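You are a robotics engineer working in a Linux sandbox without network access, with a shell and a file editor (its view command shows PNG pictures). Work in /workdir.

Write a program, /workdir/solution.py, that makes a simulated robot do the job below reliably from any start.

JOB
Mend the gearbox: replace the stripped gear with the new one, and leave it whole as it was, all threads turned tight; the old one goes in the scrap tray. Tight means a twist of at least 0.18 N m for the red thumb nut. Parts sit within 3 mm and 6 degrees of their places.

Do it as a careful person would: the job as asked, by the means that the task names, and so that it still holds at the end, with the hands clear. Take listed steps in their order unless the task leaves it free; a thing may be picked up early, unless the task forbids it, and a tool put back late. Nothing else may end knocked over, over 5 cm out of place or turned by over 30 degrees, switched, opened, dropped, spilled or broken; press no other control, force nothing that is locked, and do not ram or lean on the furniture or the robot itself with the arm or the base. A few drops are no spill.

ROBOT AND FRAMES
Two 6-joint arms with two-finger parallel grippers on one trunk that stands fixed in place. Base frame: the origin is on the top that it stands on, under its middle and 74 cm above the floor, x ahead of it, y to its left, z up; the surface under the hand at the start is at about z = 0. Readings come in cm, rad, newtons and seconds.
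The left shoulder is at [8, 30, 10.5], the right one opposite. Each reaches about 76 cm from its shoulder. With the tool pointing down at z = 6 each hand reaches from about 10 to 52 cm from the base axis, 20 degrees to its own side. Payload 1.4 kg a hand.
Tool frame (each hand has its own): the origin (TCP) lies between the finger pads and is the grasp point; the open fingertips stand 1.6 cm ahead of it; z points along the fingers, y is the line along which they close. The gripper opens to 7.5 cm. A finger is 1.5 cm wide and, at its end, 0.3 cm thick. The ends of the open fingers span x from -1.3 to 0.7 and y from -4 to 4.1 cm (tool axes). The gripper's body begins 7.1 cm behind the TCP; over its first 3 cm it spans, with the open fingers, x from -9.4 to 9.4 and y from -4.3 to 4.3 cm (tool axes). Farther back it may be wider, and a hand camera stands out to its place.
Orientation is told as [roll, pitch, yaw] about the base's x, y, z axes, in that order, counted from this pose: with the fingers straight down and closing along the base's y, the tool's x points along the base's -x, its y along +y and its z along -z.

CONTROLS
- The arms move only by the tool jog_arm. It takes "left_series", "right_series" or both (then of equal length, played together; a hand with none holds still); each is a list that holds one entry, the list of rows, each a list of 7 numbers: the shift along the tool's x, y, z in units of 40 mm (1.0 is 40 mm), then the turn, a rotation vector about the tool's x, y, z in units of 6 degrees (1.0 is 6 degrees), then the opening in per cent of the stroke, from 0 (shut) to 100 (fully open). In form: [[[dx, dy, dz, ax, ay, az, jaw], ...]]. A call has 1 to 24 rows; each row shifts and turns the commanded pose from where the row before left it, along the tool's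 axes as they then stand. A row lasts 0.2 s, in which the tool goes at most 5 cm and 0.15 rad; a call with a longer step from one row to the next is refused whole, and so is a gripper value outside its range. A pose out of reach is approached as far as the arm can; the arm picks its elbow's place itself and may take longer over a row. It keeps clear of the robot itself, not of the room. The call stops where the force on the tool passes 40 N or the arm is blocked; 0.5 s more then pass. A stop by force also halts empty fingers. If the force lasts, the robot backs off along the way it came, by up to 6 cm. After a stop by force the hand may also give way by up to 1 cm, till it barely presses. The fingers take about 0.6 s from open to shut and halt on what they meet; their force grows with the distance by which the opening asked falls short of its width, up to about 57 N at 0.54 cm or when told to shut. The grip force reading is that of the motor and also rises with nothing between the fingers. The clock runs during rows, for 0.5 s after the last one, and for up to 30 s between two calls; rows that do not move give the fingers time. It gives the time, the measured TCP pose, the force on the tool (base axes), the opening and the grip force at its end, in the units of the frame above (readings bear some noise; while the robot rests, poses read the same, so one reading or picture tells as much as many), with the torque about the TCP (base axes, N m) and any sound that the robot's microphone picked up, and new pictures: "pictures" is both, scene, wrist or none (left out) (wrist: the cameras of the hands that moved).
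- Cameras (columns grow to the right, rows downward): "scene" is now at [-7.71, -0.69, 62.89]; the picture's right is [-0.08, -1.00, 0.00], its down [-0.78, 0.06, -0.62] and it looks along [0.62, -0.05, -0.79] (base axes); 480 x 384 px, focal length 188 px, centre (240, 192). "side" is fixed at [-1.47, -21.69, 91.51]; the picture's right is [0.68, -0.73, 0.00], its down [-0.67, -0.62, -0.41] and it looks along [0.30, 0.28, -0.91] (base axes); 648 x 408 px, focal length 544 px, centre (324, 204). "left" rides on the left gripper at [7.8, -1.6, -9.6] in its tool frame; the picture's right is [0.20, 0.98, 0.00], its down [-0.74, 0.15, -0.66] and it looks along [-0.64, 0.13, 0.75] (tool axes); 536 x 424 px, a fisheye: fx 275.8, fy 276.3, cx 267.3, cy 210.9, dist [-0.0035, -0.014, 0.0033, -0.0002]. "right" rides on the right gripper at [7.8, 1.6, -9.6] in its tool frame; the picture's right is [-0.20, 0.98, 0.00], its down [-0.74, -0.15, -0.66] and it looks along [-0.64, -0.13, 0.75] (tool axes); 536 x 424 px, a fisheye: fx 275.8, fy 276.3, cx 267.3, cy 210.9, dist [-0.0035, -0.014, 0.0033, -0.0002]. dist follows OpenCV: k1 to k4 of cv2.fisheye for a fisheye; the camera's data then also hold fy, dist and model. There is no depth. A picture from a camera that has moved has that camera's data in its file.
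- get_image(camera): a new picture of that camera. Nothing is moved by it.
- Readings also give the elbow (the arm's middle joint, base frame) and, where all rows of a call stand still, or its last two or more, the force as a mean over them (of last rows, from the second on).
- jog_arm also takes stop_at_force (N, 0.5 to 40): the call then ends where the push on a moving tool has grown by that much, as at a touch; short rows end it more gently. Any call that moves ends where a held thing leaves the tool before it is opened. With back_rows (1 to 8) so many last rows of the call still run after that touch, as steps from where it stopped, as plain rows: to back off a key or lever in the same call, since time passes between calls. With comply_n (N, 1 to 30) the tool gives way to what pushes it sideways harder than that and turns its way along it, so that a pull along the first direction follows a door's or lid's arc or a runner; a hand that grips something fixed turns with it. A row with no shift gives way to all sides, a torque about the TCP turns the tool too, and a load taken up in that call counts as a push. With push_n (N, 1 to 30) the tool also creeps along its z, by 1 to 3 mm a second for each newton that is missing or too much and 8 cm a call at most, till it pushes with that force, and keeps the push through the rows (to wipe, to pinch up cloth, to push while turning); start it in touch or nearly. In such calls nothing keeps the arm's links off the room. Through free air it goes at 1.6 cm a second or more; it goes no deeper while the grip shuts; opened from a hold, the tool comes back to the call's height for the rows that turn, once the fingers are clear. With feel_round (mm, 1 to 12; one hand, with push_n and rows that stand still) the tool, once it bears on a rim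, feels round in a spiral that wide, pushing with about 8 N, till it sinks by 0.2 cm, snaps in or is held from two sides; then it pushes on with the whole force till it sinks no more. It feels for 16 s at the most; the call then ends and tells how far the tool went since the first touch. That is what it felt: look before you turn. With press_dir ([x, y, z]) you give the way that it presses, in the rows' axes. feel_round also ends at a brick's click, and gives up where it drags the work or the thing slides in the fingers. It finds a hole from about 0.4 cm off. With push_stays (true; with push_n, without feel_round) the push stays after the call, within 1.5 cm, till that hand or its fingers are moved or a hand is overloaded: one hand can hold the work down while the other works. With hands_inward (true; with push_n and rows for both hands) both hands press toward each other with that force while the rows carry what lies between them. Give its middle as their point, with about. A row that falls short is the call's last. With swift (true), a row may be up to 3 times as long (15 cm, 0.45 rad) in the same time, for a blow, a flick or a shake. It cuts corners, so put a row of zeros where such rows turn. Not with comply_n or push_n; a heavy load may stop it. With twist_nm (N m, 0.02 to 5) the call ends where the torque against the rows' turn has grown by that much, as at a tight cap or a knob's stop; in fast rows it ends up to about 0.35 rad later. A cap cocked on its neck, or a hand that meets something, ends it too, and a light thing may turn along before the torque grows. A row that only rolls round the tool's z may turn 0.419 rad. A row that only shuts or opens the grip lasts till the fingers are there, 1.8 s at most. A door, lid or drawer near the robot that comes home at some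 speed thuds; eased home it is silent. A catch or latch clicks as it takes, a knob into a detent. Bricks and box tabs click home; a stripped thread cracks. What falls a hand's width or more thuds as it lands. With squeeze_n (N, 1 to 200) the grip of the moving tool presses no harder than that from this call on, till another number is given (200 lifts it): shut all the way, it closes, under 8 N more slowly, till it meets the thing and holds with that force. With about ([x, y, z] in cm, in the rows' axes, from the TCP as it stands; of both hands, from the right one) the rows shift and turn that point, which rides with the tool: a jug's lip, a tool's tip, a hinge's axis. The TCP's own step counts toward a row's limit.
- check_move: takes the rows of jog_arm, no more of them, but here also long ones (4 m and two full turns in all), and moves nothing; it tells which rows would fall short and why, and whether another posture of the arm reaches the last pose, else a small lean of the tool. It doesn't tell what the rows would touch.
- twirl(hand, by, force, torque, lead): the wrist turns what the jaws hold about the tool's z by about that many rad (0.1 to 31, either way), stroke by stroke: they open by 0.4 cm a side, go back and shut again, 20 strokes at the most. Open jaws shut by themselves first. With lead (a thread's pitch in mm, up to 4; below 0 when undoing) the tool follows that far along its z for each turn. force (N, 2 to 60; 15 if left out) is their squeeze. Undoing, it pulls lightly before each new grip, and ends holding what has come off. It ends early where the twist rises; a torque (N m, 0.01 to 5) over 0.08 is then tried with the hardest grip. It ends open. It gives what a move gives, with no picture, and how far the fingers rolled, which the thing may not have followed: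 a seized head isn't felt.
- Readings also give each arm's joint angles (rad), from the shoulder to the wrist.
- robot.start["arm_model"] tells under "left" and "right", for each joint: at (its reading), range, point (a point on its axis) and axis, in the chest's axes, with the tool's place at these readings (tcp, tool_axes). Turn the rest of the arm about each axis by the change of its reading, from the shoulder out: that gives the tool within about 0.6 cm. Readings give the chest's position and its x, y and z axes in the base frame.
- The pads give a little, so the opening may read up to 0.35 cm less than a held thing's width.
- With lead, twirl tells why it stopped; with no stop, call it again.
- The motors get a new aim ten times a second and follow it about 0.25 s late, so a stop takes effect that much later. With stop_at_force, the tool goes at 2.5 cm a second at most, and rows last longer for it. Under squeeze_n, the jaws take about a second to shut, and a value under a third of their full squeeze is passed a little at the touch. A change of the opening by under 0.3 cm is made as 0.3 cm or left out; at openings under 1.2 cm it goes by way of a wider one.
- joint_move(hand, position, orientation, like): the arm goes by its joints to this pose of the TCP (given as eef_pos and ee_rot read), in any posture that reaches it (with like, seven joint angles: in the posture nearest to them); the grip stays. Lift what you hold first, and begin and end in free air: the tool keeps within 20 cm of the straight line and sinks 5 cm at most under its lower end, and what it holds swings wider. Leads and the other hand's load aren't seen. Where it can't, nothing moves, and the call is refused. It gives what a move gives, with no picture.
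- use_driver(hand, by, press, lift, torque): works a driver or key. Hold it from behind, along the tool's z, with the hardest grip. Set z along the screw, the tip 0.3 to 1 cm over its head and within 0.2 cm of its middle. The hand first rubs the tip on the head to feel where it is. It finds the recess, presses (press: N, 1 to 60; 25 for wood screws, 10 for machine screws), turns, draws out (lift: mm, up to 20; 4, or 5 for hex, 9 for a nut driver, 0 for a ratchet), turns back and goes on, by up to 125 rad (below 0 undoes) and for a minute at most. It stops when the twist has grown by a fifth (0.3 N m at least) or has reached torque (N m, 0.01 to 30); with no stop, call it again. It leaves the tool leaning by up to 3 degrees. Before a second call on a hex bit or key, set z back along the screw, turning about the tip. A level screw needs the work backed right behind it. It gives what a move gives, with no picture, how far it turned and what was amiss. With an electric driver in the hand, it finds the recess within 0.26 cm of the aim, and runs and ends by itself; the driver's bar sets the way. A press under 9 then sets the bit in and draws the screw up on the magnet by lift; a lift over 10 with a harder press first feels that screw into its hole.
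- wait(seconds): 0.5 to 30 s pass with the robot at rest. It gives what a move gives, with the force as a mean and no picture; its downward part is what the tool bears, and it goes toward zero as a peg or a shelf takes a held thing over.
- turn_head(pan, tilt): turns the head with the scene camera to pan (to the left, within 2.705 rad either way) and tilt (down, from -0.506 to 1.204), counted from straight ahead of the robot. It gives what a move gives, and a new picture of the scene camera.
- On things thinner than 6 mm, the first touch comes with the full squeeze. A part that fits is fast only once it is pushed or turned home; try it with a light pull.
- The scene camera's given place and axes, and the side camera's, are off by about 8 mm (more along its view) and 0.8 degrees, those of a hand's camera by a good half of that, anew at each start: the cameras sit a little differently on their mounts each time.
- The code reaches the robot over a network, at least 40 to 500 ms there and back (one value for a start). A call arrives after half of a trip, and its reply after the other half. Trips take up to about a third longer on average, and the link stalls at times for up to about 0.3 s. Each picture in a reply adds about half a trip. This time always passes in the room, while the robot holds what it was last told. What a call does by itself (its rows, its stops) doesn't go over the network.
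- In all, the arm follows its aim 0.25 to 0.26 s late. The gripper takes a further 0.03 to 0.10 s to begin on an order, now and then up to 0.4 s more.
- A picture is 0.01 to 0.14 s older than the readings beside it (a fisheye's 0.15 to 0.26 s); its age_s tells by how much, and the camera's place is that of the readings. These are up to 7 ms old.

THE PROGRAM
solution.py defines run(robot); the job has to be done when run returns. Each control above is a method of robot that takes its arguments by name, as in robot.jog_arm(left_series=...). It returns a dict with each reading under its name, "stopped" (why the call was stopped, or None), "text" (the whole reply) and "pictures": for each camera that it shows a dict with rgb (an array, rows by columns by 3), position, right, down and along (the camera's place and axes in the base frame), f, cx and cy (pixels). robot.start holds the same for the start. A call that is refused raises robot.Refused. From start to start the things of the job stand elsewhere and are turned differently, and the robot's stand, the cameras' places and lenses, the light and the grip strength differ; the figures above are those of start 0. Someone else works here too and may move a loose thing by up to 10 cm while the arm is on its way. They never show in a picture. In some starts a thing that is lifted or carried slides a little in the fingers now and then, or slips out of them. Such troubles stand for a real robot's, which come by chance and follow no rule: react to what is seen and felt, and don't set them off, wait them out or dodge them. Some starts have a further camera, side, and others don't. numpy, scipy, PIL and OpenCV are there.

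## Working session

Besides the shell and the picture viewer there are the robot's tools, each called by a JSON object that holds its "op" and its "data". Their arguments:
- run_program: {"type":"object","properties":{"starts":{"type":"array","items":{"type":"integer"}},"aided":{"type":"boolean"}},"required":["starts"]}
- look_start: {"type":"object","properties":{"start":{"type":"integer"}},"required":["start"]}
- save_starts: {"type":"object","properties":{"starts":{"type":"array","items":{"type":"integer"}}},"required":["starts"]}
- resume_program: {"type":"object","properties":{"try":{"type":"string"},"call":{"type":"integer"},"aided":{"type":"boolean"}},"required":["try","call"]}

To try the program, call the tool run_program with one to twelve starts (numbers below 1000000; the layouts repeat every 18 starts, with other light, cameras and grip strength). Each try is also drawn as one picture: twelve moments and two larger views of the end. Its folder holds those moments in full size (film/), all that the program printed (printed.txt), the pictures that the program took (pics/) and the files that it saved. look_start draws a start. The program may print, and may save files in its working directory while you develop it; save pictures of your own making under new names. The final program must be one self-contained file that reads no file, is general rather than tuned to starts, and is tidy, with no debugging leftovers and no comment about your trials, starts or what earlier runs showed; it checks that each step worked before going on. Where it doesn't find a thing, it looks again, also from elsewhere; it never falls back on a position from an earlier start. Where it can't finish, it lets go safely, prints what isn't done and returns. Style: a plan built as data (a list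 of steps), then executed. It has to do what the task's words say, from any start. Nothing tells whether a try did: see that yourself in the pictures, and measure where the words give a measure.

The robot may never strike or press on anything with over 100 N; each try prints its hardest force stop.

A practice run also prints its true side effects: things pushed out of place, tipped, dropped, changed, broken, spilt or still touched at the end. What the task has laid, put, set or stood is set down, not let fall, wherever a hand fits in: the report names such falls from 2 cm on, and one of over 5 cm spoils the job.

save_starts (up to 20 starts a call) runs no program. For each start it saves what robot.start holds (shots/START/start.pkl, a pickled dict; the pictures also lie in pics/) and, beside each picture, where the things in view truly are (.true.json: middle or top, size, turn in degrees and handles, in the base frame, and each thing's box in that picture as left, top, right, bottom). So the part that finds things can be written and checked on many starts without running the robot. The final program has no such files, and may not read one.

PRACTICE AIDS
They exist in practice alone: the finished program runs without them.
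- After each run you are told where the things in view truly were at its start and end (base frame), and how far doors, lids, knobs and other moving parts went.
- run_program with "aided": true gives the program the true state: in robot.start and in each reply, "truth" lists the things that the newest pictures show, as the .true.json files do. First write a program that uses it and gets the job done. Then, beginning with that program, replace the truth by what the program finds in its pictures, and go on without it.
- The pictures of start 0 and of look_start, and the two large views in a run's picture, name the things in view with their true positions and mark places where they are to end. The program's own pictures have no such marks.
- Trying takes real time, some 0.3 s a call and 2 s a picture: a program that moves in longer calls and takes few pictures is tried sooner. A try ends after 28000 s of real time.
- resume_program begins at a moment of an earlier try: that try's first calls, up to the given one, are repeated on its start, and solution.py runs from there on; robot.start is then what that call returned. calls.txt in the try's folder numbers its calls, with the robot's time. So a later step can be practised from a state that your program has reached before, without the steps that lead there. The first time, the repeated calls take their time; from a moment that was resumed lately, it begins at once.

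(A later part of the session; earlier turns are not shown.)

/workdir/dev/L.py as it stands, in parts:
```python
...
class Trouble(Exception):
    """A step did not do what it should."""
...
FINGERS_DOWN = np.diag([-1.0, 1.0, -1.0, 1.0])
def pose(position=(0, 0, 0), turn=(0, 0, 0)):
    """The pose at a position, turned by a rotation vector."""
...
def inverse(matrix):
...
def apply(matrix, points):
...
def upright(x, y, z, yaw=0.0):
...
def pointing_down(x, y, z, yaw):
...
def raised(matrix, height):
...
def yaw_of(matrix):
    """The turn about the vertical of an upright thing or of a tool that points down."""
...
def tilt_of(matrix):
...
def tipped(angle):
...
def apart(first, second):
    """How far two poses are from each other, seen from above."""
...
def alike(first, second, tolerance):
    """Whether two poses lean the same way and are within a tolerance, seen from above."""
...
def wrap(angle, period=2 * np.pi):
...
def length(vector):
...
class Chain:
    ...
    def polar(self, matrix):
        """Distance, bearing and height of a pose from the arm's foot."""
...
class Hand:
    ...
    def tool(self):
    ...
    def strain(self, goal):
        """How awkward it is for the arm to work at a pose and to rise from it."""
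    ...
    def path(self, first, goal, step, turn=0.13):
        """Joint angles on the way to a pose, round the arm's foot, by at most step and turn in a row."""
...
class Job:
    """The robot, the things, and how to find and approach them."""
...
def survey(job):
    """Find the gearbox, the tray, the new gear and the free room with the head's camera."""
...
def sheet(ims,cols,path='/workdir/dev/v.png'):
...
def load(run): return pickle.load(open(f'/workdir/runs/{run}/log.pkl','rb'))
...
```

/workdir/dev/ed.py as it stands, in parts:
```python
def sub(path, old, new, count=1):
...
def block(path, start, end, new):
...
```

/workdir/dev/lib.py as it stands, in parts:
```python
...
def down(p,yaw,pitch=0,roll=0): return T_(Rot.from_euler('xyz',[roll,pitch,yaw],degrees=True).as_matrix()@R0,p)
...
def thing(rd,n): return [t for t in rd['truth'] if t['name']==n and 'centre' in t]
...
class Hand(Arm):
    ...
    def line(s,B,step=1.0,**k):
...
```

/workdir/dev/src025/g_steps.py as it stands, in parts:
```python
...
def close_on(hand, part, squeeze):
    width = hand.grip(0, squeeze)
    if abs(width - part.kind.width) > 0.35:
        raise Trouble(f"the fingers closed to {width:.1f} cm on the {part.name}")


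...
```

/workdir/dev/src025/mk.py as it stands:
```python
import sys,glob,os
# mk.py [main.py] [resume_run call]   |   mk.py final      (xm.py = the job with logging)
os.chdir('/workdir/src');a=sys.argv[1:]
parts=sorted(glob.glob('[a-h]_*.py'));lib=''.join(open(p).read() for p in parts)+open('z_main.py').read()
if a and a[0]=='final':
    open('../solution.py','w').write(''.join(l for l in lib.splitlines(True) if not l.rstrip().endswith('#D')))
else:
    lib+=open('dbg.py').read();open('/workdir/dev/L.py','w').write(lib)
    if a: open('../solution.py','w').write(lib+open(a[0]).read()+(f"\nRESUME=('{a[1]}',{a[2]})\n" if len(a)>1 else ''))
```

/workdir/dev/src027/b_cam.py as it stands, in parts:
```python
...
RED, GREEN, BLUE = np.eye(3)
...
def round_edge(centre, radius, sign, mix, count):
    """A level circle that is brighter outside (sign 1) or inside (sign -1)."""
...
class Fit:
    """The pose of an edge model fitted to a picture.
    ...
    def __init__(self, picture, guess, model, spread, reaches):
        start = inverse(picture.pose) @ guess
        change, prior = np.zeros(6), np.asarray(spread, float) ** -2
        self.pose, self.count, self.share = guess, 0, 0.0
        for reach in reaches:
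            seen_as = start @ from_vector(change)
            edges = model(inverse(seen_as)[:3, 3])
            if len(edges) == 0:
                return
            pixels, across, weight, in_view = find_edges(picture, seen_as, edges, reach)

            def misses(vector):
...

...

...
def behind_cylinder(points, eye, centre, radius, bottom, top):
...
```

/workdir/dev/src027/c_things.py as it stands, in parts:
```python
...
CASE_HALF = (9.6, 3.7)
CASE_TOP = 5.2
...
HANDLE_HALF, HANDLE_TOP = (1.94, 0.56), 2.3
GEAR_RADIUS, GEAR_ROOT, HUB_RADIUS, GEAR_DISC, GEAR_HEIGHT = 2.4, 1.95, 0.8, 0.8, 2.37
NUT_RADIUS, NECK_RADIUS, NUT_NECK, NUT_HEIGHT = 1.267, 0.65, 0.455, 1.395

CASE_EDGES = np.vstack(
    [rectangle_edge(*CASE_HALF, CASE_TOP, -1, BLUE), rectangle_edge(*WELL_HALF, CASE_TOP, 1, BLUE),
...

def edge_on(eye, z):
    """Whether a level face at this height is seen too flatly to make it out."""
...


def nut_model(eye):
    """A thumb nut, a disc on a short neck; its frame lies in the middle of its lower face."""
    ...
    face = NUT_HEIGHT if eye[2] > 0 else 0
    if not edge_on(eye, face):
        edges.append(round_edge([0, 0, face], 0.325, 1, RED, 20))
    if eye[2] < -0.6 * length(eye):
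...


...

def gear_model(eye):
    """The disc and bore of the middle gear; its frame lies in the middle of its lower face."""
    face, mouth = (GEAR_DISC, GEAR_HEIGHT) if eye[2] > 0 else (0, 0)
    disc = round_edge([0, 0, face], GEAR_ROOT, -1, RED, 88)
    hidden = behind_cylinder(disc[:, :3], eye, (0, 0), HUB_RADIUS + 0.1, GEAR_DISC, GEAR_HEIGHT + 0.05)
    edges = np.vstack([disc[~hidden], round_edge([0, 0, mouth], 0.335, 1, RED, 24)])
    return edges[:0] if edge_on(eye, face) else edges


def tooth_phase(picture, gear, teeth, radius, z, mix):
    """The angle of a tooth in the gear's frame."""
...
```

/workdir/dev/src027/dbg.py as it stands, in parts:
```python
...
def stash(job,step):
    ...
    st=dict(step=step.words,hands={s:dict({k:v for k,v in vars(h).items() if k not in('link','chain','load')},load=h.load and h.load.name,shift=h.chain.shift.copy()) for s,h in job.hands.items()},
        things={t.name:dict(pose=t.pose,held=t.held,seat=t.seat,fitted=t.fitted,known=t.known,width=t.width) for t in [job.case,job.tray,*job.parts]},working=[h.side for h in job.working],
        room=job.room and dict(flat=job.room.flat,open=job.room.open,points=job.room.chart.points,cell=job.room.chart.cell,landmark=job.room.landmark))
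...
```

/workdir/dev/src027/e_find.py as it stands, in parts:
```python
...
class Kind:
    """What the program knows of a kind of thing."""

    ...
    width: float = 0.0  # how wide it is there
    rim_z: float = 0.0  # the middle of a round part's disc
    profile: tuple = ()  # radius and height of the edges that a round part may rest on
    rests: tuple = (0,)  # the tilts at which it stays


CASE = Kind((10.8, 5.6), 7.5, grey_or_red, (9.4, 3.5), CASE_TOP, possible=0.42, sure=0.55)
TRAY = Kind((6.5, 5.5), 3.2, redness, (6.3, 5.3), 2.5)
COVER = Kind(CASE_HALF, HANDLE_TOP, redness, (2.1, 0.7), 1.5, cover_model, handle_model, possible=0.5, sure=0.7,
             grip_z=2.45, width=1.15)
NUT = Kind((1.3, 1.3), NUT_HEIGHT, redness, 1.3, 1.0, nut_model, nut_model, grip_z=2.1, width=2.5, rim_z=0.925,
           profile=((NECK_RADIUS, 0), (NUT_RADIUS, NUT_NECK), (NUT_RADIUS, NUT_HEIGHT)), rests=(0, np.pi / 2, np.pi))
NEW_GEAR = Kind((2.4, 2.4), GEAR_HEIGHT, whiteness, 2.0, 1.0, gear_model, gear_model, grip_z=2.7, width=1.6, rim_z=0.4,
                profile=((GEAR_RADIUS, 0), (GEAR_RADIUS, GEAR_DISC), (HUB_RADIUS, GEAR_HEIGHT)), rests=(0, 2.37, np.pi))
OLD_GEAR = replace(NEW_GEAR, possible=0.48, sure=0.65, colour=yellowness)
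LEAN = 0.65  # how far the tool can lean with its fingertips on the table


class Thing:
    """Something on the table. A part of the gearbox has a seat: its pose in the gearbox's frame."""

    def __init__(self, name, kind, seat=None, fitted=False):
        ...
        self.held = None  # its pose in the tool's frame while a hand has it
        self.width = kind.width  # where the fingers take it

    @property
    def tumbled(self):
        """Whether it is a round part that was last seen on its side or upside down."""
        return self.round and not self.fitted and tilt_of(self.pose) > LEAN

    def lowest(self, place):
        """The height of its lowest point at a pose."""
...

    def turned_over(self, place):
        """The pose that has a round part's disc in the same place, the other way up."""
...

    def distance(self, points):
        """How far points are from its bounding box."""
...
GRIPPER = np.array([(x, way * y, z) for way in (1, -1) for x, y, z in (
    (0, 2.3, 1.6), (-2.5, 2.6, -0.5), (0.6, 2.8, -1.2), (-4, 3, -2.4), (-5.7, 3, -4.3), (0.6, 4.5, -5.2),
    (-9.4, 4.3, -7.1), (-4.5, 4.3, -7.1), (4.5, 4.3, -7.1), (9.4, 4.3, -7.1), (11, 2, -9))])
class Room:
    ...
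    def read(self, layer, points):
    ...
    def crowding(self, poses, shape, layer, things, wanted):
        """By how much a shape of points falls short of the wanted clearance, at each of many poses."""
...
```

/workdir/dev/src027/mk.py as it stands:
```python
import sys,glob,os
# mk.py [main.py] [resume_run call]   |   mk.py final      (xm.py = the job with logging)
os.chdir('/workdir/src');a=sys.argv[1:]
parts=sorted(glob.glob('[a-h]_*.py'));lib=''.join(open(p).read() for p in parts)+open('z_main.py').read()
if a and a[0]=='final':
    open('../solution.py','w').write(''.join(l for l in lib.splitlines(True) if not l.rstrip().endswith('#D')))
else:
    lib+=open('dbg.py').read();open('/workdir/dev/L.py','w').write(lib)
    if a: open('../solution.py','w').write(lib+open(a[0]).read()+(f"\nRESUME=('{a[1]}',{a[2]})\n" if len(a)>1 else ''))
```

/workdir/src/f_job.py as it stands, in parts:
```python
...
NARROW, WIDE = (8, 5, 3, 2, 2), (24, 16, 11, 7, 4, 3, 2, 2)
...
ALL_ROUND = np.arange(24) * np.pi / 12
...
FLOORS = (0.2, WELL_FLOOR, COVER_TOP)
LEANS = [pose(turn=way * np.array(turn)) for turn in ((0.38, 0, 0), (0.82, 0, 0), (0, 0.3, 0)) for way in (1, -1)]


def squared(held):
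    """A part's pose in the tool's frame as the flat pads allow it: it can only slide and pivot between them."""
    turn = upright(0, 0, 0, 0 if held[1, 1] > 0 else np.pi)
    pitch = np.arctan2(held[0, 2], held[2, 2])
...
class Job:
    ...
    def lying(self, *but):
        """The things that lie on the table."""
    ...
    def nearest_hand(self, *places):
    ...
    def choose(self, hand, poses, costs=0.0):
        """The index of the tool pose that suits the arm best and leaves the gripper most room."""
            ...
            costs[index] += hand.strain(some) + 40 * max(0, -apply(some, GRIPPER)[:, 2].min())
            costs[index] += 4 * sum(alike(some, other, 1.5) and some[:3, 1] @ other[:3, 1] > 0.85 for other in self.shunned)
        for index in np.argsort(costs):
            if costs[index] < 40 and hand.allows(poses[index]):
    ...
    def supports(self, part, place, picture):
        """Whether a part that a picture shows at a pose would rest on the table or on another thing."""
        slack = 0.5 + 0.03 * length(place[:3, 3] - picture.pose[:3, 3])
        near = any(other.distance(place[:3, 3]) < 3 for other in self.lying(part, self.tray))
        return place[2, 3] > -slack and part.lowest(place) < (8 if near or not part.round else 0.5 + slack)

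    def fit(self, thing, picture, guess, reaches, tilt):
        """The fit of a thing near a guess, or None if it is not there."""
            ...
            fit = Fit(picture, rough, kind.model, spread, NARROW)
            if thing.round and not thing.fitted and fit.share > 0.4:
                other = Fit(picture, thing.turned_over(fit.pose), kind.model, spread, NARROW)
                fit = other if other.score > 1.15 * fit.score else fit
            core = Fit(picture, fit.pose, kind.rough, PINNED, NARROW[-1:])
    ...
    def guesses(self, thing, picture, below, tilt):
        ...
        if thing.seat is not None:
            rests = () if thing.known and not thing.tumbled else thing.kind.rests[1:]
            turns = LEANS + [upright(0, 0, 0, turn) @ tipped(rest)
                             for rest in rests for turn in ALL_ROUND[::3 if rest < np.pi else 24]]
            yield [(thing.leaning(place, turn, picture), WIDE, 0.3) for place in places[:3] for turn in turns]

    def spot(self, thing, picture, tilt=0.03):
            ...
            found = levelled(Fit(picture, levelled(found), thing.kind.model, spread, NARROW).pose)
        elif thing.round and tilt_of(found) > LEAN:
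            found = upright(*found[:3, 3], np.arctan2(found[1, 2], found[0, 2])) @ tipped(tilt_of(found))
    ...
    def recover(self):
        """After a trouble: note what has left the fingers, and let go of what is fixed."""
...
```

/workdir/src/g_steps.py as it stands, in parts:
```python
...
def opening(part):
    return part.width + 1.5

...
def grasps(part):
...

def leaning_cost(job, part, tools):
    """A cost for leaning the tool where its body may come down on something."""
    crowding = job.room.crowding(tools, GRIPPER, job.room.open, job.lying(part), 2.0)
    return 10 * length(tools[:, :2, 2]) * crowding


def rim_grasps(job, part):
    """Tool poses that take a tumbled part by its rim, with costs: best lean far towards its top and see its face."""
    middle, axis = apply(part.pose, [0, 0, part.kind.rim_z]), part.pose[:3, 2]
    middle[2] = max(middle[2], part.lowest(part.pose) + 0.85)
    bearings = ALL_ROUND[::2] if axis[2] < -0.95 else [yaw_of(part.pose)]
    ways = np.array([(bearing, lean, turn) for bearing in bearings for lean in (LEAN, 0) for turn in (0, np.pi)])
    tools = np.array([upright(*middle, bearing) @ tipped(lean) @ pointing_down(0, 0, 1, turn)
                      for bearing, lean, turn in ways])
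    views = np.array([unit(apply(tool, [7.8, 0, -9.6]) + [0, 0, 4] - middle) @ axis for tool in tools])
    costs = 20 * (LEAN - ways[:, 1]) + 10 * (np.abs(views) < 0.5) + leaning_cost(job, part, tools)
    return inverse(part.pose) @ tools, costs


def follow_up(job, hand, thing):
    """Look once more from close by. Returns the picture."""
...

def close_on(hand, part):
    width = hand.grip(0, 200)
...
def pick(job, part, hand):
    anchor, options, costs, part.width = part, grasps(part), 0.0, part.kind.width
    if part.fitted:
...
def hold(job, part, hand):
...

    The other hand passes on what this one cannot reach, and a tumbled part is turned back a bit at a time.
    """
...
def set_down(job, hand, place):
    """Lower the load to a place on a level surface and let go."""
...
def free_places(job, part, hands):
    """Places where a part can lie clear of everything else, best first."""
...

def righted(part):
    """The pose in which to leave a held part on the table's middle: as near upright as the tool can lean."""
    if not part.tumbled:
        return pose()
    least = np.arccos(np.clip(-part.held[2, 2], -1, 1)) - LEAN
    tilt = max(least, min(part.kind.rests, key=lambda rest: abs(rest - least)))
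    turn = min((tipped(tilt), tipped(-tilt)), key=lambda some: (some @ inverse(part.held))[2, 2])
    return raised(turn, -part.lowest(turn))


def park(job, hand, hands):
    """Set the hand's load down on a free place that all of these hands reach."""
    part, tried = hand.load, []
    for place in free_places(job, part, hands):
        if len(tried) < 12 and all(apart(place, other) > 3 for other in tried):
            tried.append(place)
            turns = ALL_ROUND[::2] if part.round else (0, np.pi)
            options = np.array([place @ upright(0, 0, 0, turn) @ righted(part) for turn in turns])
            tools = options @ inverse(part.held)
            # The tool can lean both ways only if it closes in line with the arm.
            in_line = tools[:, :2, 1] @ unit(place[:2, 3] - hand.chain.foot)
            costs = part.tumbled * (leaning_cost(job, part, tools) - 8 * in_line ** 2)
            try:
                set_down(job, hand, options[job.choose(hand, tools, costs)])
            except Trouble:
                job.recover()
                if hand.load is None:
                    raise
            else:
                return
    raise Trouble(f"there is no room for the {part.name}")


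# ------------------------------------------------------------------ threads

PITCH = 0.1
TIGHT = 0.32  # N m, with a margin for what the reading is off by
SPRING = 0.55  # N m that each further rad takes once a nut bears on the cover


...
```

```bash
cd /workdir && awk -F'[][]' '$2>=185 && $2<=316' runs/029_start12/notes.txt | grep -E 'choose|set down|places|watch' | cut -c1-150; echo; awk -F'[][]' '$2>=164 && $2<=250' runs/029_start8/notes.txt | grep -E 'choose|set down|places|watch|TROU|settle|0\.[89][0-9] \[' | cut -c1-150; echo; awk -F'[][]' '$2>=729 && $2<=790' runs/029_start8/notes.txt | grep -E 'choose|set down|TROU|settle' | cut -c1-150
```

```text
[186] choose left [16.59 11.18 12.00] -90.00 0.01 -0.43
[191] choose left [11.48 9.68 1.32] -120.00 0.02 -0.94
[207] watch left nut [51/0.93 46/0.85 45/0.81] [-0.06 -0.00 -0.06 0.03 0.04 -0.00] e[-1.28 0.30 1.49] tilt179
[207] places left nut 766 [4.35]
[208] choose left [15.13 -8.92 2.13] 29.97 8.08 1.50
[212] watch left nut [50/0.89 50/0.89 50/0.89] [-0.03 -0.00 0.01 0.02 0.00 -0.00] e[-1.17 0.65 2.09] tilt107
[213] set down left nut 0.02 [0.60 0.60 3.30]
[219] choose right [15.07 -8.80 12.00] 30.00 0.00 0.47
[225] choose left [14.60 -8.65 2.27] -148.50 23.06 -1.15
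[241] watch left nut [54/1.00 54/1.00 54/1.00] [0.01 0.01 -0.01 0.00 0.02 0.00] e[-0.97 0.57 2.02] tilt90
[241] places left nut 766 [4.35]
[242] choose left [15.85 -9.01 2.33] 0.00 -6.99 1.20
[246] watch left nut [54/1.00 54/1.00 54/1.00] [0.01 -0.01 -0.00 -0.02 -0.02 0.00] e[-1.99 0.26 1.67] tilt87
[247] set down left nut 0.05 [0.00 -0.80 3.70]
[253] choose right [15.17 -9.11 12.00] 30.00 0.00 0.46
[259] choose left [16.19 -9.20 2.10] 1.77 13.67 1.23
[274] watch left nut [52/0.94 53/0.94 53/0.94] [-0.05 0.01 0.10 -0.01 0.00 -0.00] e[-2.12 0.32 1.85] tilt90
[274] places left nut 766 [4.35]
[275] choose left [15.89 -9.01 2.38] -0.01 -6.97 1.22
[278] watch left nut [52/0.94 53/0.94 52/0.94] [0.00 0.00 0.00 -0.00 0.02 0.00] e[-2.16 0.28 1.89] tilt88
[279] set down left nut 0.14 [1.30 -0.70 4.00]
[285] choose right [15.10 -9.00 12.00] 30.00 0.00 0.46
[291] choose left [16.10 -9.11 2.05] 2.46 13.68 1.25
[306] watch left nut [52/0.94 52/0.94 53/0.94] [0.03 0.01 -0.00 0.04 -0.02 -0.00] e[-2.09 0.33 1.84] tilt90
[306] places left nut 766 [4.35]
[307] choose left [15.85 -9.01 2.41] 0.04 -6.97 1.22
[310] watch left nut [51/0.94 52/0.94 52/0.94] [0.01 -0.00 0.01 0.04 0.00 0.00] e[-2.14 0.25 1.86] tilt88
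[311] set down left nut 0.15 [0.70 0.10 5.40]

[167] choose right [16.89 -8.97 12.00] 30.00 0.00 0.48
[173] choose left [18.08 -8.60 1.47] -142.67 18.79 -1.08
[177] choose left [18.28 -8.49 1.93] -149.83 19.47 -1.51
[183] fit left nut 89 0.92 [16.87 -9.13 1.09 -23.99 85.89 24.75] e[-0.03 0.47 1.39] tilt90 c89/0.92
[183] fit left nut 89 0.92 [16.87 -9.13 1.09 -24.19 85.58 25.08] e[-0.03 0.47 1.39] tilt90 c89/0.92
[186] left settle 0.25 3 3 [0.11 0.53 -1.86]
[188] TROUBLE the fingers do not get down beside the left nut
[191] choose right [16.87 -9.13 12.00] 30.00 0.00 0.48
[194] fit left nut 92 0.93 [17.16 -9.09 0.72 -24.56 90.22 23.40] e[0.26 0.51 1.02] tilt90 c92/0.93
[194] fit left nut 92 0.93 [17.18 -9.08 0.69 -24.52 90.48 23.28] e[0.28 0.52 0.99] tilt90 c92/0.93
[196] choose right [17.96 -8.62 1.68] 30.42 13.28 0.45
[199] fit left nut 92 0.92 [17.26 -9.22 0.78 -24.53 90.10 23.47] e[0.36 0.38 1.08] tilt90 c92/0.92
[199] fit left nut 92 0.92 [17.25 -9.22 0.78 -24.51 90.08 23.48] e[0.35 0.38 1.08] tilt90 c91/0.91
[202] fit left nut 88 0.93 [17.04 -9.17 1.14 -24.92 90.34 23.75] e[0.14 0.43 1.44] tilt90 c88/0.93
[202] fit left nut 89 0.93 [17.04 -9.18 1.14 -25.06 90.31 23.86] e[0.14 0.42 1.44] tilt90 c88/0.93
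[202] right settle 0.25 0 3 [-0.16 0.14 0.43]
[207] right settle 0.07 4 4 [-0.10 0.09 0.06]
[211] watch left nut [54/1.00 55/1.00 55/1.00] [0.02 -0.01 0.00 0.03 -0.05 0.00] e[0.12 0.44 1.39] tilt89
[211] places left nut 903 [5.05]
[212] choose right [17.83 -9.47 2.24] -29.97 -7.85 1.41
[216] watch left nut [53/0.95 54/0.95 54/0.95] [0.01 -0.01 0.01 -0.01 -0.02 -0.00] e[0.23 0.97 1.31] tilt87
[217] set down left nut -0.27 [0.30 1.20 5.10]
[221] choose right [17.08 -9.00 12.00] 30.00 0.00 0.47
[224] fit left nut 79 0.93 [17.13 -8.86 0.98 2.35 94.33 -43.62] e[0.13 1.14 1.28] tilt90 c78/0.91
[224] fit left nut 78 0.98 [17.37 -8.83 0.48 24.68 54.12 -28.89] e[0.37 1.17 0.78] tilt90 c78/0.98
[224] fit left nut 76 0.95 [17.13 -8.86 0.97 24.43 89.05 -22.35] e[0.13 1.14 1.27] tilt90 c76/0.95
[224] fit left nut 80 0.97 [17.11 -8.86 1.01 23.80 89.12 -23.22] e[0.11 1.14 1.31] tilt90 c76/0.95
[224] fit left nut 79 0.97 [17.36 -8.83 0.50 69.50 -17.87 114.17] e[0.36 1.17 0.80] tilt90 c79/0.97
[224] fit left nut 76 0.95 [17.11 -8.86 1.00 111.98 -30.19 109.53] e[0.11 1.14 1.30] tilt90 c78/0.95
[224] fit left nut 78 0.93 [17.14 -8.86 0.96 111.07 -25.09 107.46] e[0.14 1.14 1.26] tilt90 c79/0.95
[224] fit left nut 78 0.95 [17.11 -8.87 1.02 24.14 88.80 -22.69] e[0.11 1.13 1.32] tilt90 c78/0.95
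[226] choose right [17.92 -9.32 1.98] -29.90 23.13 1.38
[229] fit left nut 95 0.96 [17.20 -9.08 0.86 24.14 89.83 -23.22] e[0.20 0.92 1.16] tilt90 c95/0.96
[229] fit left nut 96 0.96 [17.21 -9.09 0.83 24.19 90.15 -23.16] e[0.21 0.91 1.13] tilt90 c95/0.96
[232] fit left nut 88 0.92 [17.07 -8.99 1.07 23.65 90.53 -23.55] e[0.07 1.01 1.37] tilt90 c89/0.93
[232] fit left nut 89 0.93 [17.07 -9.00 1.07 23.88 90.64 -23.16] e[0.07 1.00 1.37] tilt90 c88/0.91
[234] right settle 0.25 2 3 [-0.14 0.01 -0.04]
[235] right settle 0.07 0 4 [0.02 0.05 0.12]
[239] watch left nut [54/1.00 54/1.00 54/0.95] [0.06 -0.02 -0.07 0.00 -0.01 -0.00] e[0.08 0.99 1.38] tilt90
[239] places left nut 903 [5.05]
[240] choose right [17.80 -9.44 2.18] -30.00 -7.85 1.40
[243] watch left nut [55/1.00 55/1.00 54/1.00] [0.01 -0.01 -0.00 -0.01 -0.02 -0.00] e[0.07 1.08 1.35] tilt88
[244] set down left nut -0.25 [0.80 -0.70 5.40]
[248] choose right [16.86 -8.92 12.00] 30.00 0.00 0.48

[729] TROUBLE the left hand cannot get to [26.5 -1.9  1.3]
[732] choose right [24.94 -0.48 12.00] -0.00 0.02 0.90
[737] choose right [25.68 -0.92 1.95] -39.41 17.17 1.53
[744] right settle 0.25 1 3 [0.16 0.04 -0.00]
[746] TROUBLE the fingers do not get down beside the right nut
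[747] choose right [24.94 -0.44 12.00] -0.00 0.02 0.90
[752] choose right [25.58 -0.91 2.11] -39.14 21.17 1.53
[758] right settle 0.25 0 3 [-0.17 0.15 -0.08]
[760] TROUBLE the fingers do not get down beside the right nut
[761] choose right [24.95 -0.44 12.00] -0.00 0.02 0.90
[766] choose right [25.57 -0.88 2.14] -39.72 25.18 1.54
[773] right settle 0.25 1 3 [0.15 -0.02 -0.13]
[775] TROUBLE the fingers do not get down beside the right nut
[776] choose right [24.95 -0.45 12.00] -0.00 0.02 0.90
[781] choose right [25.72 -0.96 1.71] 140.53 27.77 -1.36
[788] right settle 0.25 1 3 [0.08 0.01 -0.01]
[789] right settle 0.07 0 4 [-0.05 0.03 0.11]
```

```bash
cd /workdir && cat dev/t1.py && python3 - <<'E'
import sys; sys.path.insert(0,'dev')
from ed import *
# --- gears stay as they were; only nuts are turned back
block('src/c_things.py','def edge_on(eye, z):','def nut_model(eye):','')
sub('src/c_things.py','    if not edge_on(eye, face):\n','    if abs(eye[2] - face) > 0.3 * length(eye):\n')
block('src/c_things.py','def gear_model(eye):','def tooth_phase(','''def gear_model(eye):
    """The disc and bore of the middle gear; its frame lies in the middle of its lower face."""
    disc = round_edge([0, 0, GEAR_DISC], GEAR_ROOT, -1, RED, 88)
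    hidden = behind_cylinder(disc[:, :3], eye, (0, 0), HUB_RADIUS + 0.1, GEAR_DISC, GEAR_HEIGHT + 0.05)
    return np.vstack([disc[~hidden], round_edge([0, 0, GEAR_HEIGHT], 0.335, 1, RED, 24)])


''')
sub('src/c_things.py','''NUT_RADIUS, NECK_RADIUS, NUT_NECK, NUT_HEIGHT = 1.267, 0.65, 0.455, 1.395
''','''NUT_RADIUS, NECK_RADIUS, NUT_NECK, NUT_HEIGHT = 1.267, 0.65, 0.455, 1.395
NUT_MIDDLE = (NUT_NECK + NUT_HEIGHT) / 2
''')
sub('src/b_cam.py','''            if len(edges) == 0:
                return
''','''            if len(edges) == 0:
                return
''')
block('src/e_find.py','    rim_z: float = 0.0','class Thing:','''    profile: tuple = ()  # radius and height of the edges that a round part may rest on


CASE = Kind((10.8, 5.6), 7.5, grey_or_red, (9.4, 3.5), CASE_TOP, possible=0.42, sure=0.55)
TRAY = Kind((6.5, 5.5), 3.2, redness, (6.3, 5.3), 2.5)
COVER = Kind(CASE_HALF, HANDLE_TOP, redness, (2.1, 0.7), 1.5, cover_model, handle_model, possible=0.5, sure=0.7,
             grip_z=2.45, width=1.15)
NUT = Kind((1.3, 1.3), NUT_HEIGHT, redness, 1.3, 1.0, nut_model, nut_model, grip_z=2.1, width=2.5,
           profile=((NECK_RADIUS, 0), (NUT_RADIUS, NUT_NECK), (NUT_RADIUS, NUT_HEIGHT)))
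NEW_GEAR = Kind((2.4, 2.4), GEAR_HEIGHT, whiteness, 2.0, 1.0, gear_model, gear_model, grip_z=2.7, width=1.6,
                profile=((GEAR_RADIUS, 0), (GEAR_RADIUS, GEAR_DISC), (HUB_RADIUS, GEAR_HEIGHT)))
OLD_GEAR = replace(NEW_GEAR, possible=0.48, sure=0.65, colour=yellowness)
LEAN = 0.65  # how far the tool can lean with its fingertips on the table


''')
sub('src/e_find.py','''        self.width = kind.width  # where the fingers take it
''','')
sub('src/e_find.py','''        """Whether it is a round part that was last seen on its side or upside down."""
        return self.round and''','''        """Whether it is a nut that was last seen on its side or upside down."""
        return self.kind is NUT and''')
block('src/e_find.py','    def turned_over(self, place):','    def distance(self, points):','')
for f in ('f_job','g_steps'):
    s=open(f'src/{f}.py').read().replace('part.width','part.kind.width');open(f'src/{f}.py','w').write(s)
sub('src/f_job.py','''for way in (1, -1)]


def squared''','''for way in (1, -1)]
TUMBLES = [tipped(np.pi)] + [upright(0, 0, 0, turn) @ tipped(np.pi / 2) for turn in ALL_ROUND[::3]]
NUT_OVER = pose((0, 0, 2 * NUT_MIDDLE)) @ tipped(np.pi)  # leaves a nut's disc in its place, the other way up


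def squared''')
sub('src/f_job.py','''            if thing.round and not thing.fitted and fit.share > 0.4:
                other = Fit(picture, thing.turned_over(fit.pose), kind.model, spread, NARROW)
''','''            if kind is NUT and not thing.fitted and fit.share > 0.4:
                other = Fit(picture, fit.pose @ NUT_OVER, kind.model, spread, NARROW)
''')
sub('src/f_job.py','''            rests = () if thing.known and not thing.tumbled else thing.kind.rests[1:]
            turns = LEANS + [upright(0, 0, 0, turn) @ tipped(rest)
                             for rest in rests for turn in ALL_ROUND[::3 if rest < np.pi else 24]]
''','''            turns = LEANS + TUMBLES if thing.kind is NUT and (thing.tumbled or not thing.known) else LEANS
''')
sub('src/f_job.py','''        elif thing.round and tilt_of(found) > LEAN:''','''        elif thing.kind is NUT and tilt_of(found) > LEAN:''')
sub('src/f_job.py','''        """Whether a part that a picture shows at a pose would rest on the table or on another thing."""
        slack = 0.5 + 0.03 * length(place[:3, 3] - picture.pose[:3, 3])
        near = any(other.distance(place[:3, 3]) < 3 for other in self.lying(part, self.tray))
        return place[2, 3] > -slack and part.lowest(place) < (8 if near or not part.round else 0.5 + slack)
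''','''        """Whether a part seen at a pose would rest on the table or on another thing, within the arms' range."""
        slack = 0.5 + 0.03 * length(place[:3, 3] - picture.pose[:3, 3])
        near = any(other.distance(place[:3, 3]) < 3 for other in self.lying(part, self.tray))
        highest = 8 if near or not part.round else 0.5 + slack
        in_range = self.nearest_hand(place).chain.polar(place)[0] < 52
        return place[2, 3] > -slack and part.lowest(place) < highest and in_range
''')
sub('src/f_job.py','''            costs[index] += 4 * sum(alike(some, other, 1.5) and some[:3, 1] @ other[:3, 1] > 0.85 for other in self.shunned)
''','''            costs[index] += sum(4 for bad in self.shunned if alike(some, bad, 1.5) and some[:3, 1] @ bad[:3, 1] > 0.85)
''')
block('src/g_steps.py','def leaning_cost(','def follow_up(','''def leaning_cost(job, part, tools):
    """A cost for leaning the tool where its body may come down on something."""
    return 10 * length(tools[:, :2, 2]) * job.room.crowding(tools, GRIPPER, job.room.open, job.lying(part), 2.0)


def rim_grasps(job, nut):
    """Tool poses that take a tumbled nut by its rim, with costs: it is best to lean towards its top."""
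    middle = apply(nut.pose, [0, 0, NUT_MIDDLE])
    middle[2] = max(middle[2], nut.lowest(nut.pose) + 0.85)
    bearings = ALL_ROUND[::2] if nut.pose[2, 2] < -0.85 else [yaw_of(nut.pose)]
    ways = np.array([(bearing, lean, turn) for bearing in bearings for lean in (LEAN, 0) for turn in (0, np.pi)])
    tools = np.array([upright(*middle, bearing) @ tipped(lean) @ pointing_down(0, 0, 1, turn)
                      for bearing, lean, turn in ways])
    return inverse(nut.pose) @ tools, 13 * (ways[:, 1] == 0) + leaning_cost(job, nut, tools)


''')
sub('src/g_steps.py','''    if abs(width - part.kind.width) > max(0.35, 0.14 * part.kind.width):
        raise Trouble(f"the fingers closed to {width:.1f} cm on the {part.name}")
    return width
''','''    if abs(width - part.kind.width) > 0.35:
        raise Trouble(f"the fingers closed to {width:.1f} cm on the {part.name}")
''')
sub('src/g_steps.py','anchor, options, costs, part.kind.width = part, grasps(part), 0.0, part.kind.width','anchor, options, costs = part, grasps(part), 0.0')
sub('src/g_steps.py','''        part.kind.width = 2 * max(part.kind.profile)[0] - 0.1
''','')
sub('src/g_steps.py','part.kind.width = close_on(hand, part)','close_on(hand, part)')
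sub('src/g_steps.py','and a tumbled part is turned back','and a tumbled nut is turned back')
block('src/g_steps.py','def righted(part):','# ------------------------------------------------------------------ threads','''def righted(part):
    """The attitude in which to leave a held part: as near upright as the tool can lean and the part will stay."""
    if not part.tumbled:
        return pose()
    least = np.arccos(np.clip(-part.held[2, 2], -1, 1)) - LEAN
    tilt = max(least, least - wrap(least, np.pi / 2))
    turn = min((tipped(tilt), tipped(-tilt)), key=lambda some: (some @ inverse(part.held))[2, 2])
    return raised(turn, -part.lowest(turn))


def turning_cost(job, hand, tool):
    """A cost for turning a nut at a tool pose, where the tool has to lean fully both ways."""
    leaned = np.array([upright(*tool[:3, 3], yaw_of(tool)) @ tipped(lean) @ FINGERS_DOWN for lean in (LEAN, -LEAN)])
    cost = max(leaning_cost(job, hand.load, leaned) + [hand.strain(some) for some in leaned])
    return cost if cost < 10 and all(map(hand.allows, leaned)) else np.inf


def park(job, hand, hands):
    """Set the hand's load down on a free place that all of these hands reach."""
    part, tried = hand.load, []
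    for place in free_places(job, part, hands):
        if len(tried) < (40 if part.tumbled else 12) and all(apart(place, other) > 3 for other in tried):
            tried.append(place)
            turns = ALL_ROUND[::2] if part.round else (0, np.pi)
            options = np.array([place @ upright(0, 0, 0, turn) @ righted(part) for turn in turns])
            tools = options @ inverse(part.held)
            costs = np.array([turning_cost(job, hand, tool) if part.tumbled else 0.0 for tool in tools])
            try:
                set_down(job, hand, options[job.choose(hand, tools, costs)])
            except Trouble:
                job.recover()
                if hand.load is None:
                    raise
            else:
                return
    raise Trouble(f"there is no room for the {part.name}")


''')
sub('src/dbg.py',',width=t.width) for t','),for t'.replace('),for',') for'))
E
python3 src/mk.py && grep -n "edge_on\|rim_z\|rests" src/[a-h]_*.py
```

```text
from L import *
import L as M,time
M.note=lambda *a:None
class R:
    class Refused(Exception): pass
    def get_image(s,camera): return s.start
ims=[]
for s in range(18):
    r=R();r.start=pickle.load(open(f'../shots/{s}/start.pkl','rb'));j=Job(r);survey(j);t0=time.time()
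    ch=j.room.chart;im=cv2.resize(np.uint8(np.clip(ch.colours,0,255)),None,fx=2,fy=2)
    px=lambda P:np.int32(((P[...,:2]-ch.points[0,0,:2])/ch.cell*2)[...,::-1])
    o=f'{s}:'
    for part in (*j.nuts,j.cover):
        h=j.nearest_hand(j.where(part));F=free_places(j,part,[h])
        if not F: o+=' NONE';continue
        part.pose=F[0];part.fitted=False;a,b=part.kind.half
        cv2.polylines(im,[px(apply(F[0],[[a,b,0],[-a,b,0],[-a,-b,0],[a,-b,0]]))],True,(0,255,0) if h.side=='right' else (255,255,0),1)
        o+=f' {h.side[0]}{len(F)}'
    print(o,round(time.time()-t0,1),end=' | ');ims.append(im[::-1,::-1])
sheet(ims,4)
src/d_hand.py:238:        """Nudge the joints until the tool rests within the tolerance of the goal."""
```

```bash
cd /workdir/dev && cat > t32.py <<'E'
# offline: where can each hand turn a tumbled nut?
from L import *
import L as M,time
from multiprocessing import Pool
M.note=lambda *a:None
class R:
    class Refused(Exception): pass
    def get_image(s,camera): return s.start
def one(s):
    r=R();r.start=pickle.load(open(f'../shots/{s}/start.pkl','rb'));j=Job(r);survey(j)
    ch=j.room.chart;im=cv2.resize(np.uint8(np.clip(ch.colours,0,255)),None,fx=2,fy=2)
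    px=lambda P:np.int32(((np.array(P)[...,:2]-ch.points[0,0,:2])/ch.cell*2)[...,::-1])
    o=f'{s}:'
    for part,h in zip(j.nuts,j.hands.values()):
        t0=time.time();part.fitted=False;part.pose=upright(0,0,0)@tipped(np.pi);part.held=np.eye(4);h.load=part;h.allows=lambda g:True;tried=[];n=0
        for place in free_places(j,part,[h]):
            if len(tried)<40 and all(apart(place,q)>3 for q in tried):
                tried.append(place);c=[turning_cost(j,h,pointing_down(*place[:2,3],2.2,t)) for t in ALL_ROUND[::2]]
                if min(c)<10:
                    k=int(np.argmin(c));d=12*np.array([np.cos(ALL_ROUND[2*k]),np.sin(ALL_ROUND[2*k])]);n+=1
                    if n==1: o+=f' {h.side[0]} #{len(tried)} {place[:2,3].round()} c{min(c):.1f} {time.time()-t0:.0f}s'
                    cv2.line(im,tuple(px(place[:2,3]-d).tolist()),tuple(px(place[:2,3]+d).tolist()),(0,255,0) if h.side=='right' else (255,255,0),1)
                    if n==2: break
        if not n: o+=f' {h.side[0]} NONE of {len(tried)}'
        part.fitted=True;part.held=None;h.load=None
    return o,im[::-1,::-1]
with Pool(2) as P: res=P.map(one,range(18))
print('\n'.join(r[0] for r in res));sheet([r[1] for r in res],4)
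E
timeout 550 python3 t32.py
```

```text
0: r #1 [ 38. -15.] c1.9 0s l #1 [38.  3.] c4.8 0s
1: r #2 [ 36. -30.] c2.7 0s l #1 [38. 16.] c0.9 0s
2: r #1 [ 38. -18.] c0.8 0s l #2 [16. 16.] c6.1 0s
3: r #6 [ 14. -14.] c9.2 0s l #7 [36. 25.] c8.3 1s
4: r #8 [ 25. -16.] c3.2 1s l #1 [40. 14.] c10.0 0s
5: r #9 [ 15. -15.] c3.3 1s l #1 [15.  9.] c4.9 0s
6: r #2 [ 33. -20.] c0.7 0s l #2 [35.  1.] c3.0 0s
7: r #2 [ 33. -14.] c1.0 0s l #6 [37. 14.] c2.1 1s
8: r #1 [17. -9.] c1.7 0s l #9 [15.  6.] c6.2 1s
9: r #1 [ 36. -15.] c1.2 0s l #1 [16. 16.] c4.5 0s
10: r #3 [ 34. -27.] c6.3 0s l #12 [37. 21.] c1.5 1s
11: r #2 [ 39. -15.] c2.3 0s l #1 [39. 21.] c6.3 0s
12: r #5 [ 14. -12.] c1.8 0s l #5 [14.  8.] c2.2 1s
13: r #5 [18.  0.] c6.8 1s l #1 [16. 10.] c0.8 0s
14: r #3 [ 35. -13.] c2.2 0s l #19 [37. 21.] c4.7 2s
15: r #8 [ 34. -31.] c7.4 1s l #1 [16. 11.] c3.3 0s
16: r #1 [ 31. -13.] c2.6 0s l #2 [34.  0.] c5.8 0s
17: r #3 [ 35. -22.] c0.9 0s l #6 [40. 24.] c6.9 1s
```

View /workdir/dev/v.png

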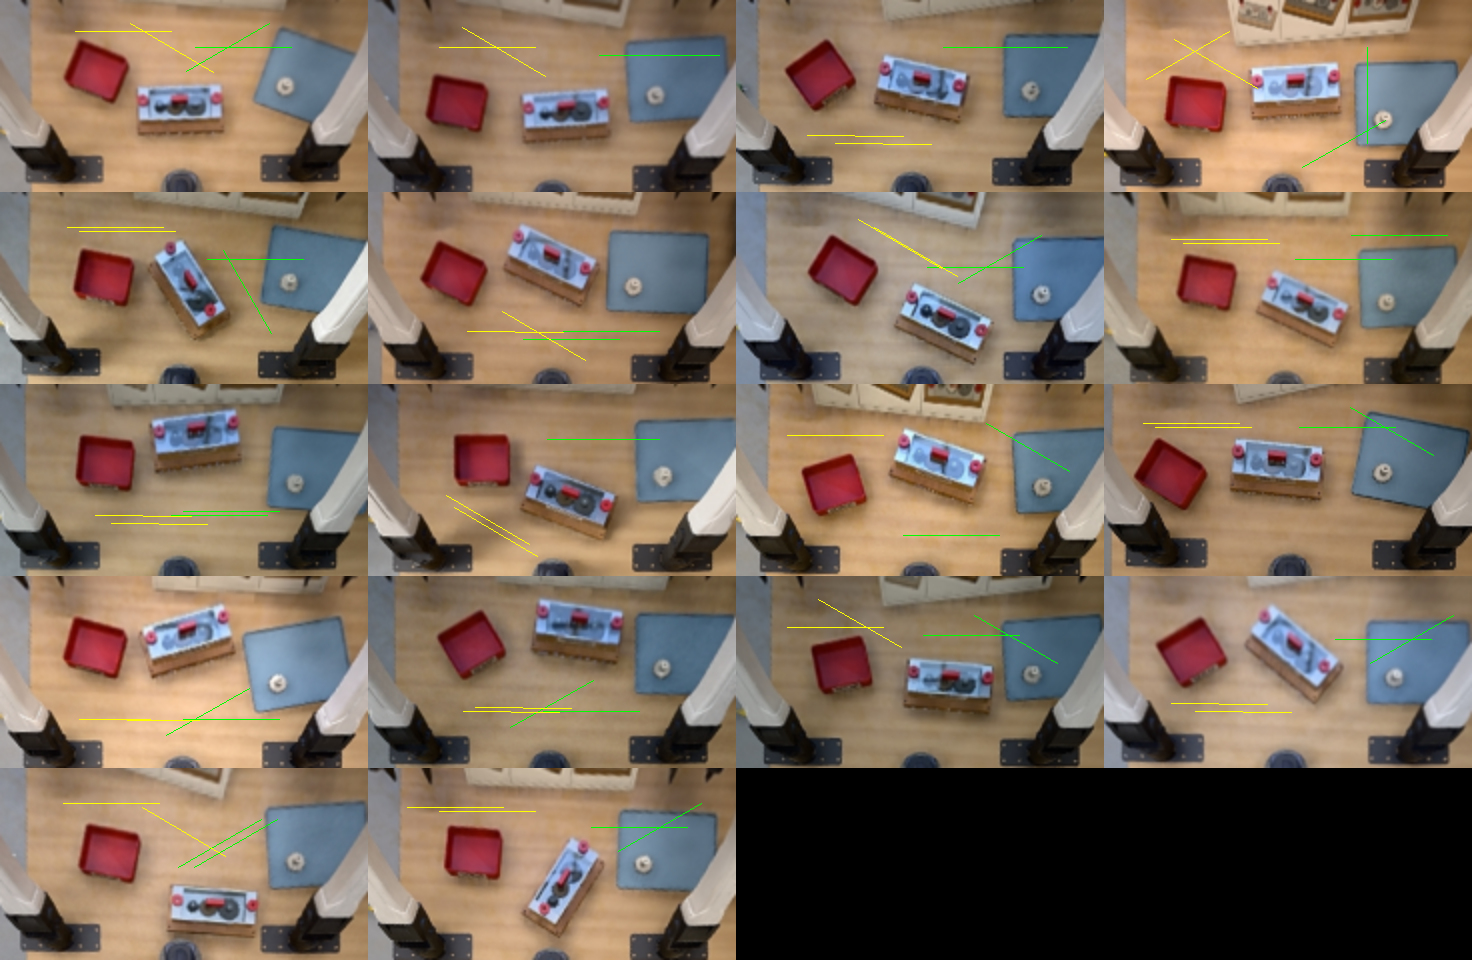

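```bash
cd /workdir/dev && sed -i 's/min(c)<10/min(c)<6/' t32.py && timeout 550 python3 t32.py | tr '\n' '|'
```

```text
0: r #1 [ 38. -15.] c1.9 0s l #1 [38.  3.] c4.8 0s|1: r #2 [ 36. -30.] c2.7 0s l #1 [38. 16.] c0.9 0s|2: r #1 [ 38. -18.] c0.8 0s l #14 [43. 26.] c5.9 1s|3: r #18 [ 26. -20.] c1.9 1s l #30 [33. 22.] c5.2 3s|4: r #8 [ 25. -16.] c3.2 1s l #2 [41. 17.] c1.4 0s|5: r #9 [ 15. -15.] c3.3 1s l #1 [15.  9.] c4.9 0s|6: r #2 [ 33. -20.] c0.7 0s l #2 [35.  1.] c3.0 0s|7: r #2 [ 33. -14.] c1.0 0s l #6 [37. 14.] c2.1 1s|8: r #1 [17. -9.] c1.7 0s l #27 [17. 10.] c0.8 3s|9: r #1 [ 36. -15.] c1.2 0s l #1 [16. 16.] c4.5 0s|10: r #17 [ 31. -29.] c2.0 2s l #12 [37. 21.] c1.5 1s|11: r #2 [ 39. -15.] c2.3 0s l #5 [41. 27.] c1.2 1s|12: r #5 [ 14. -12.] c1.8 1s l #5 [14.  8.] c2.2 1s|13: r #6 [ 16. -10.] c0.9 1s l #1 [16. 10.] c0.8 0s|14: r #3 [ 35. -13.] c2.2 0s l #19 [37. 21.] c4.7 2s|15: r #9 [ 34. -24.] c1.0 1s l #1 [16. 11.] c3.3 0s|16: r #1 [ 31. -13.] c2.6 0s l #2 [34.  0.] c5.8 0s|17: r #3 [ 35. -22.] c0.9 0s l #9 [39. 16.] c1.2 1s|
```

```bash
cd /workdir && sed -i 's/return cost if cost < 10 and/return cost if cost < 8 and/' src/g_steps.py && sed -i "s/^NAMES=.*/NAMES=['left nut']*3+['right nut']*3/; s/^LEANS_AT=.*/LEANS_AT=(.7,1.15);HEIGHT=(8,12)/" src/xn.py && python3 src/mk.py xn.py && python3 -c "import solution" && cat > dev/t33.sh <<'E'
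# compact story of a nut-drop run
for r in "$@"; do echo "--- $r"; grep -E 'DROP|END|TROUBLE|STOP|seek' /workdir/runs/$r/notes.txt | sed -E 's/ \[\[gearbox c.*//; s/(left|right) nut //; s/\.[0-9][0-9]//g' | cut -c1-110 | awk '/seek/{printf "s%s,%s ", $3,$4; next}{print "\n"$0}' | grep -v '^$' | cut -c1-300; done
E
```

```text
(no output)
```

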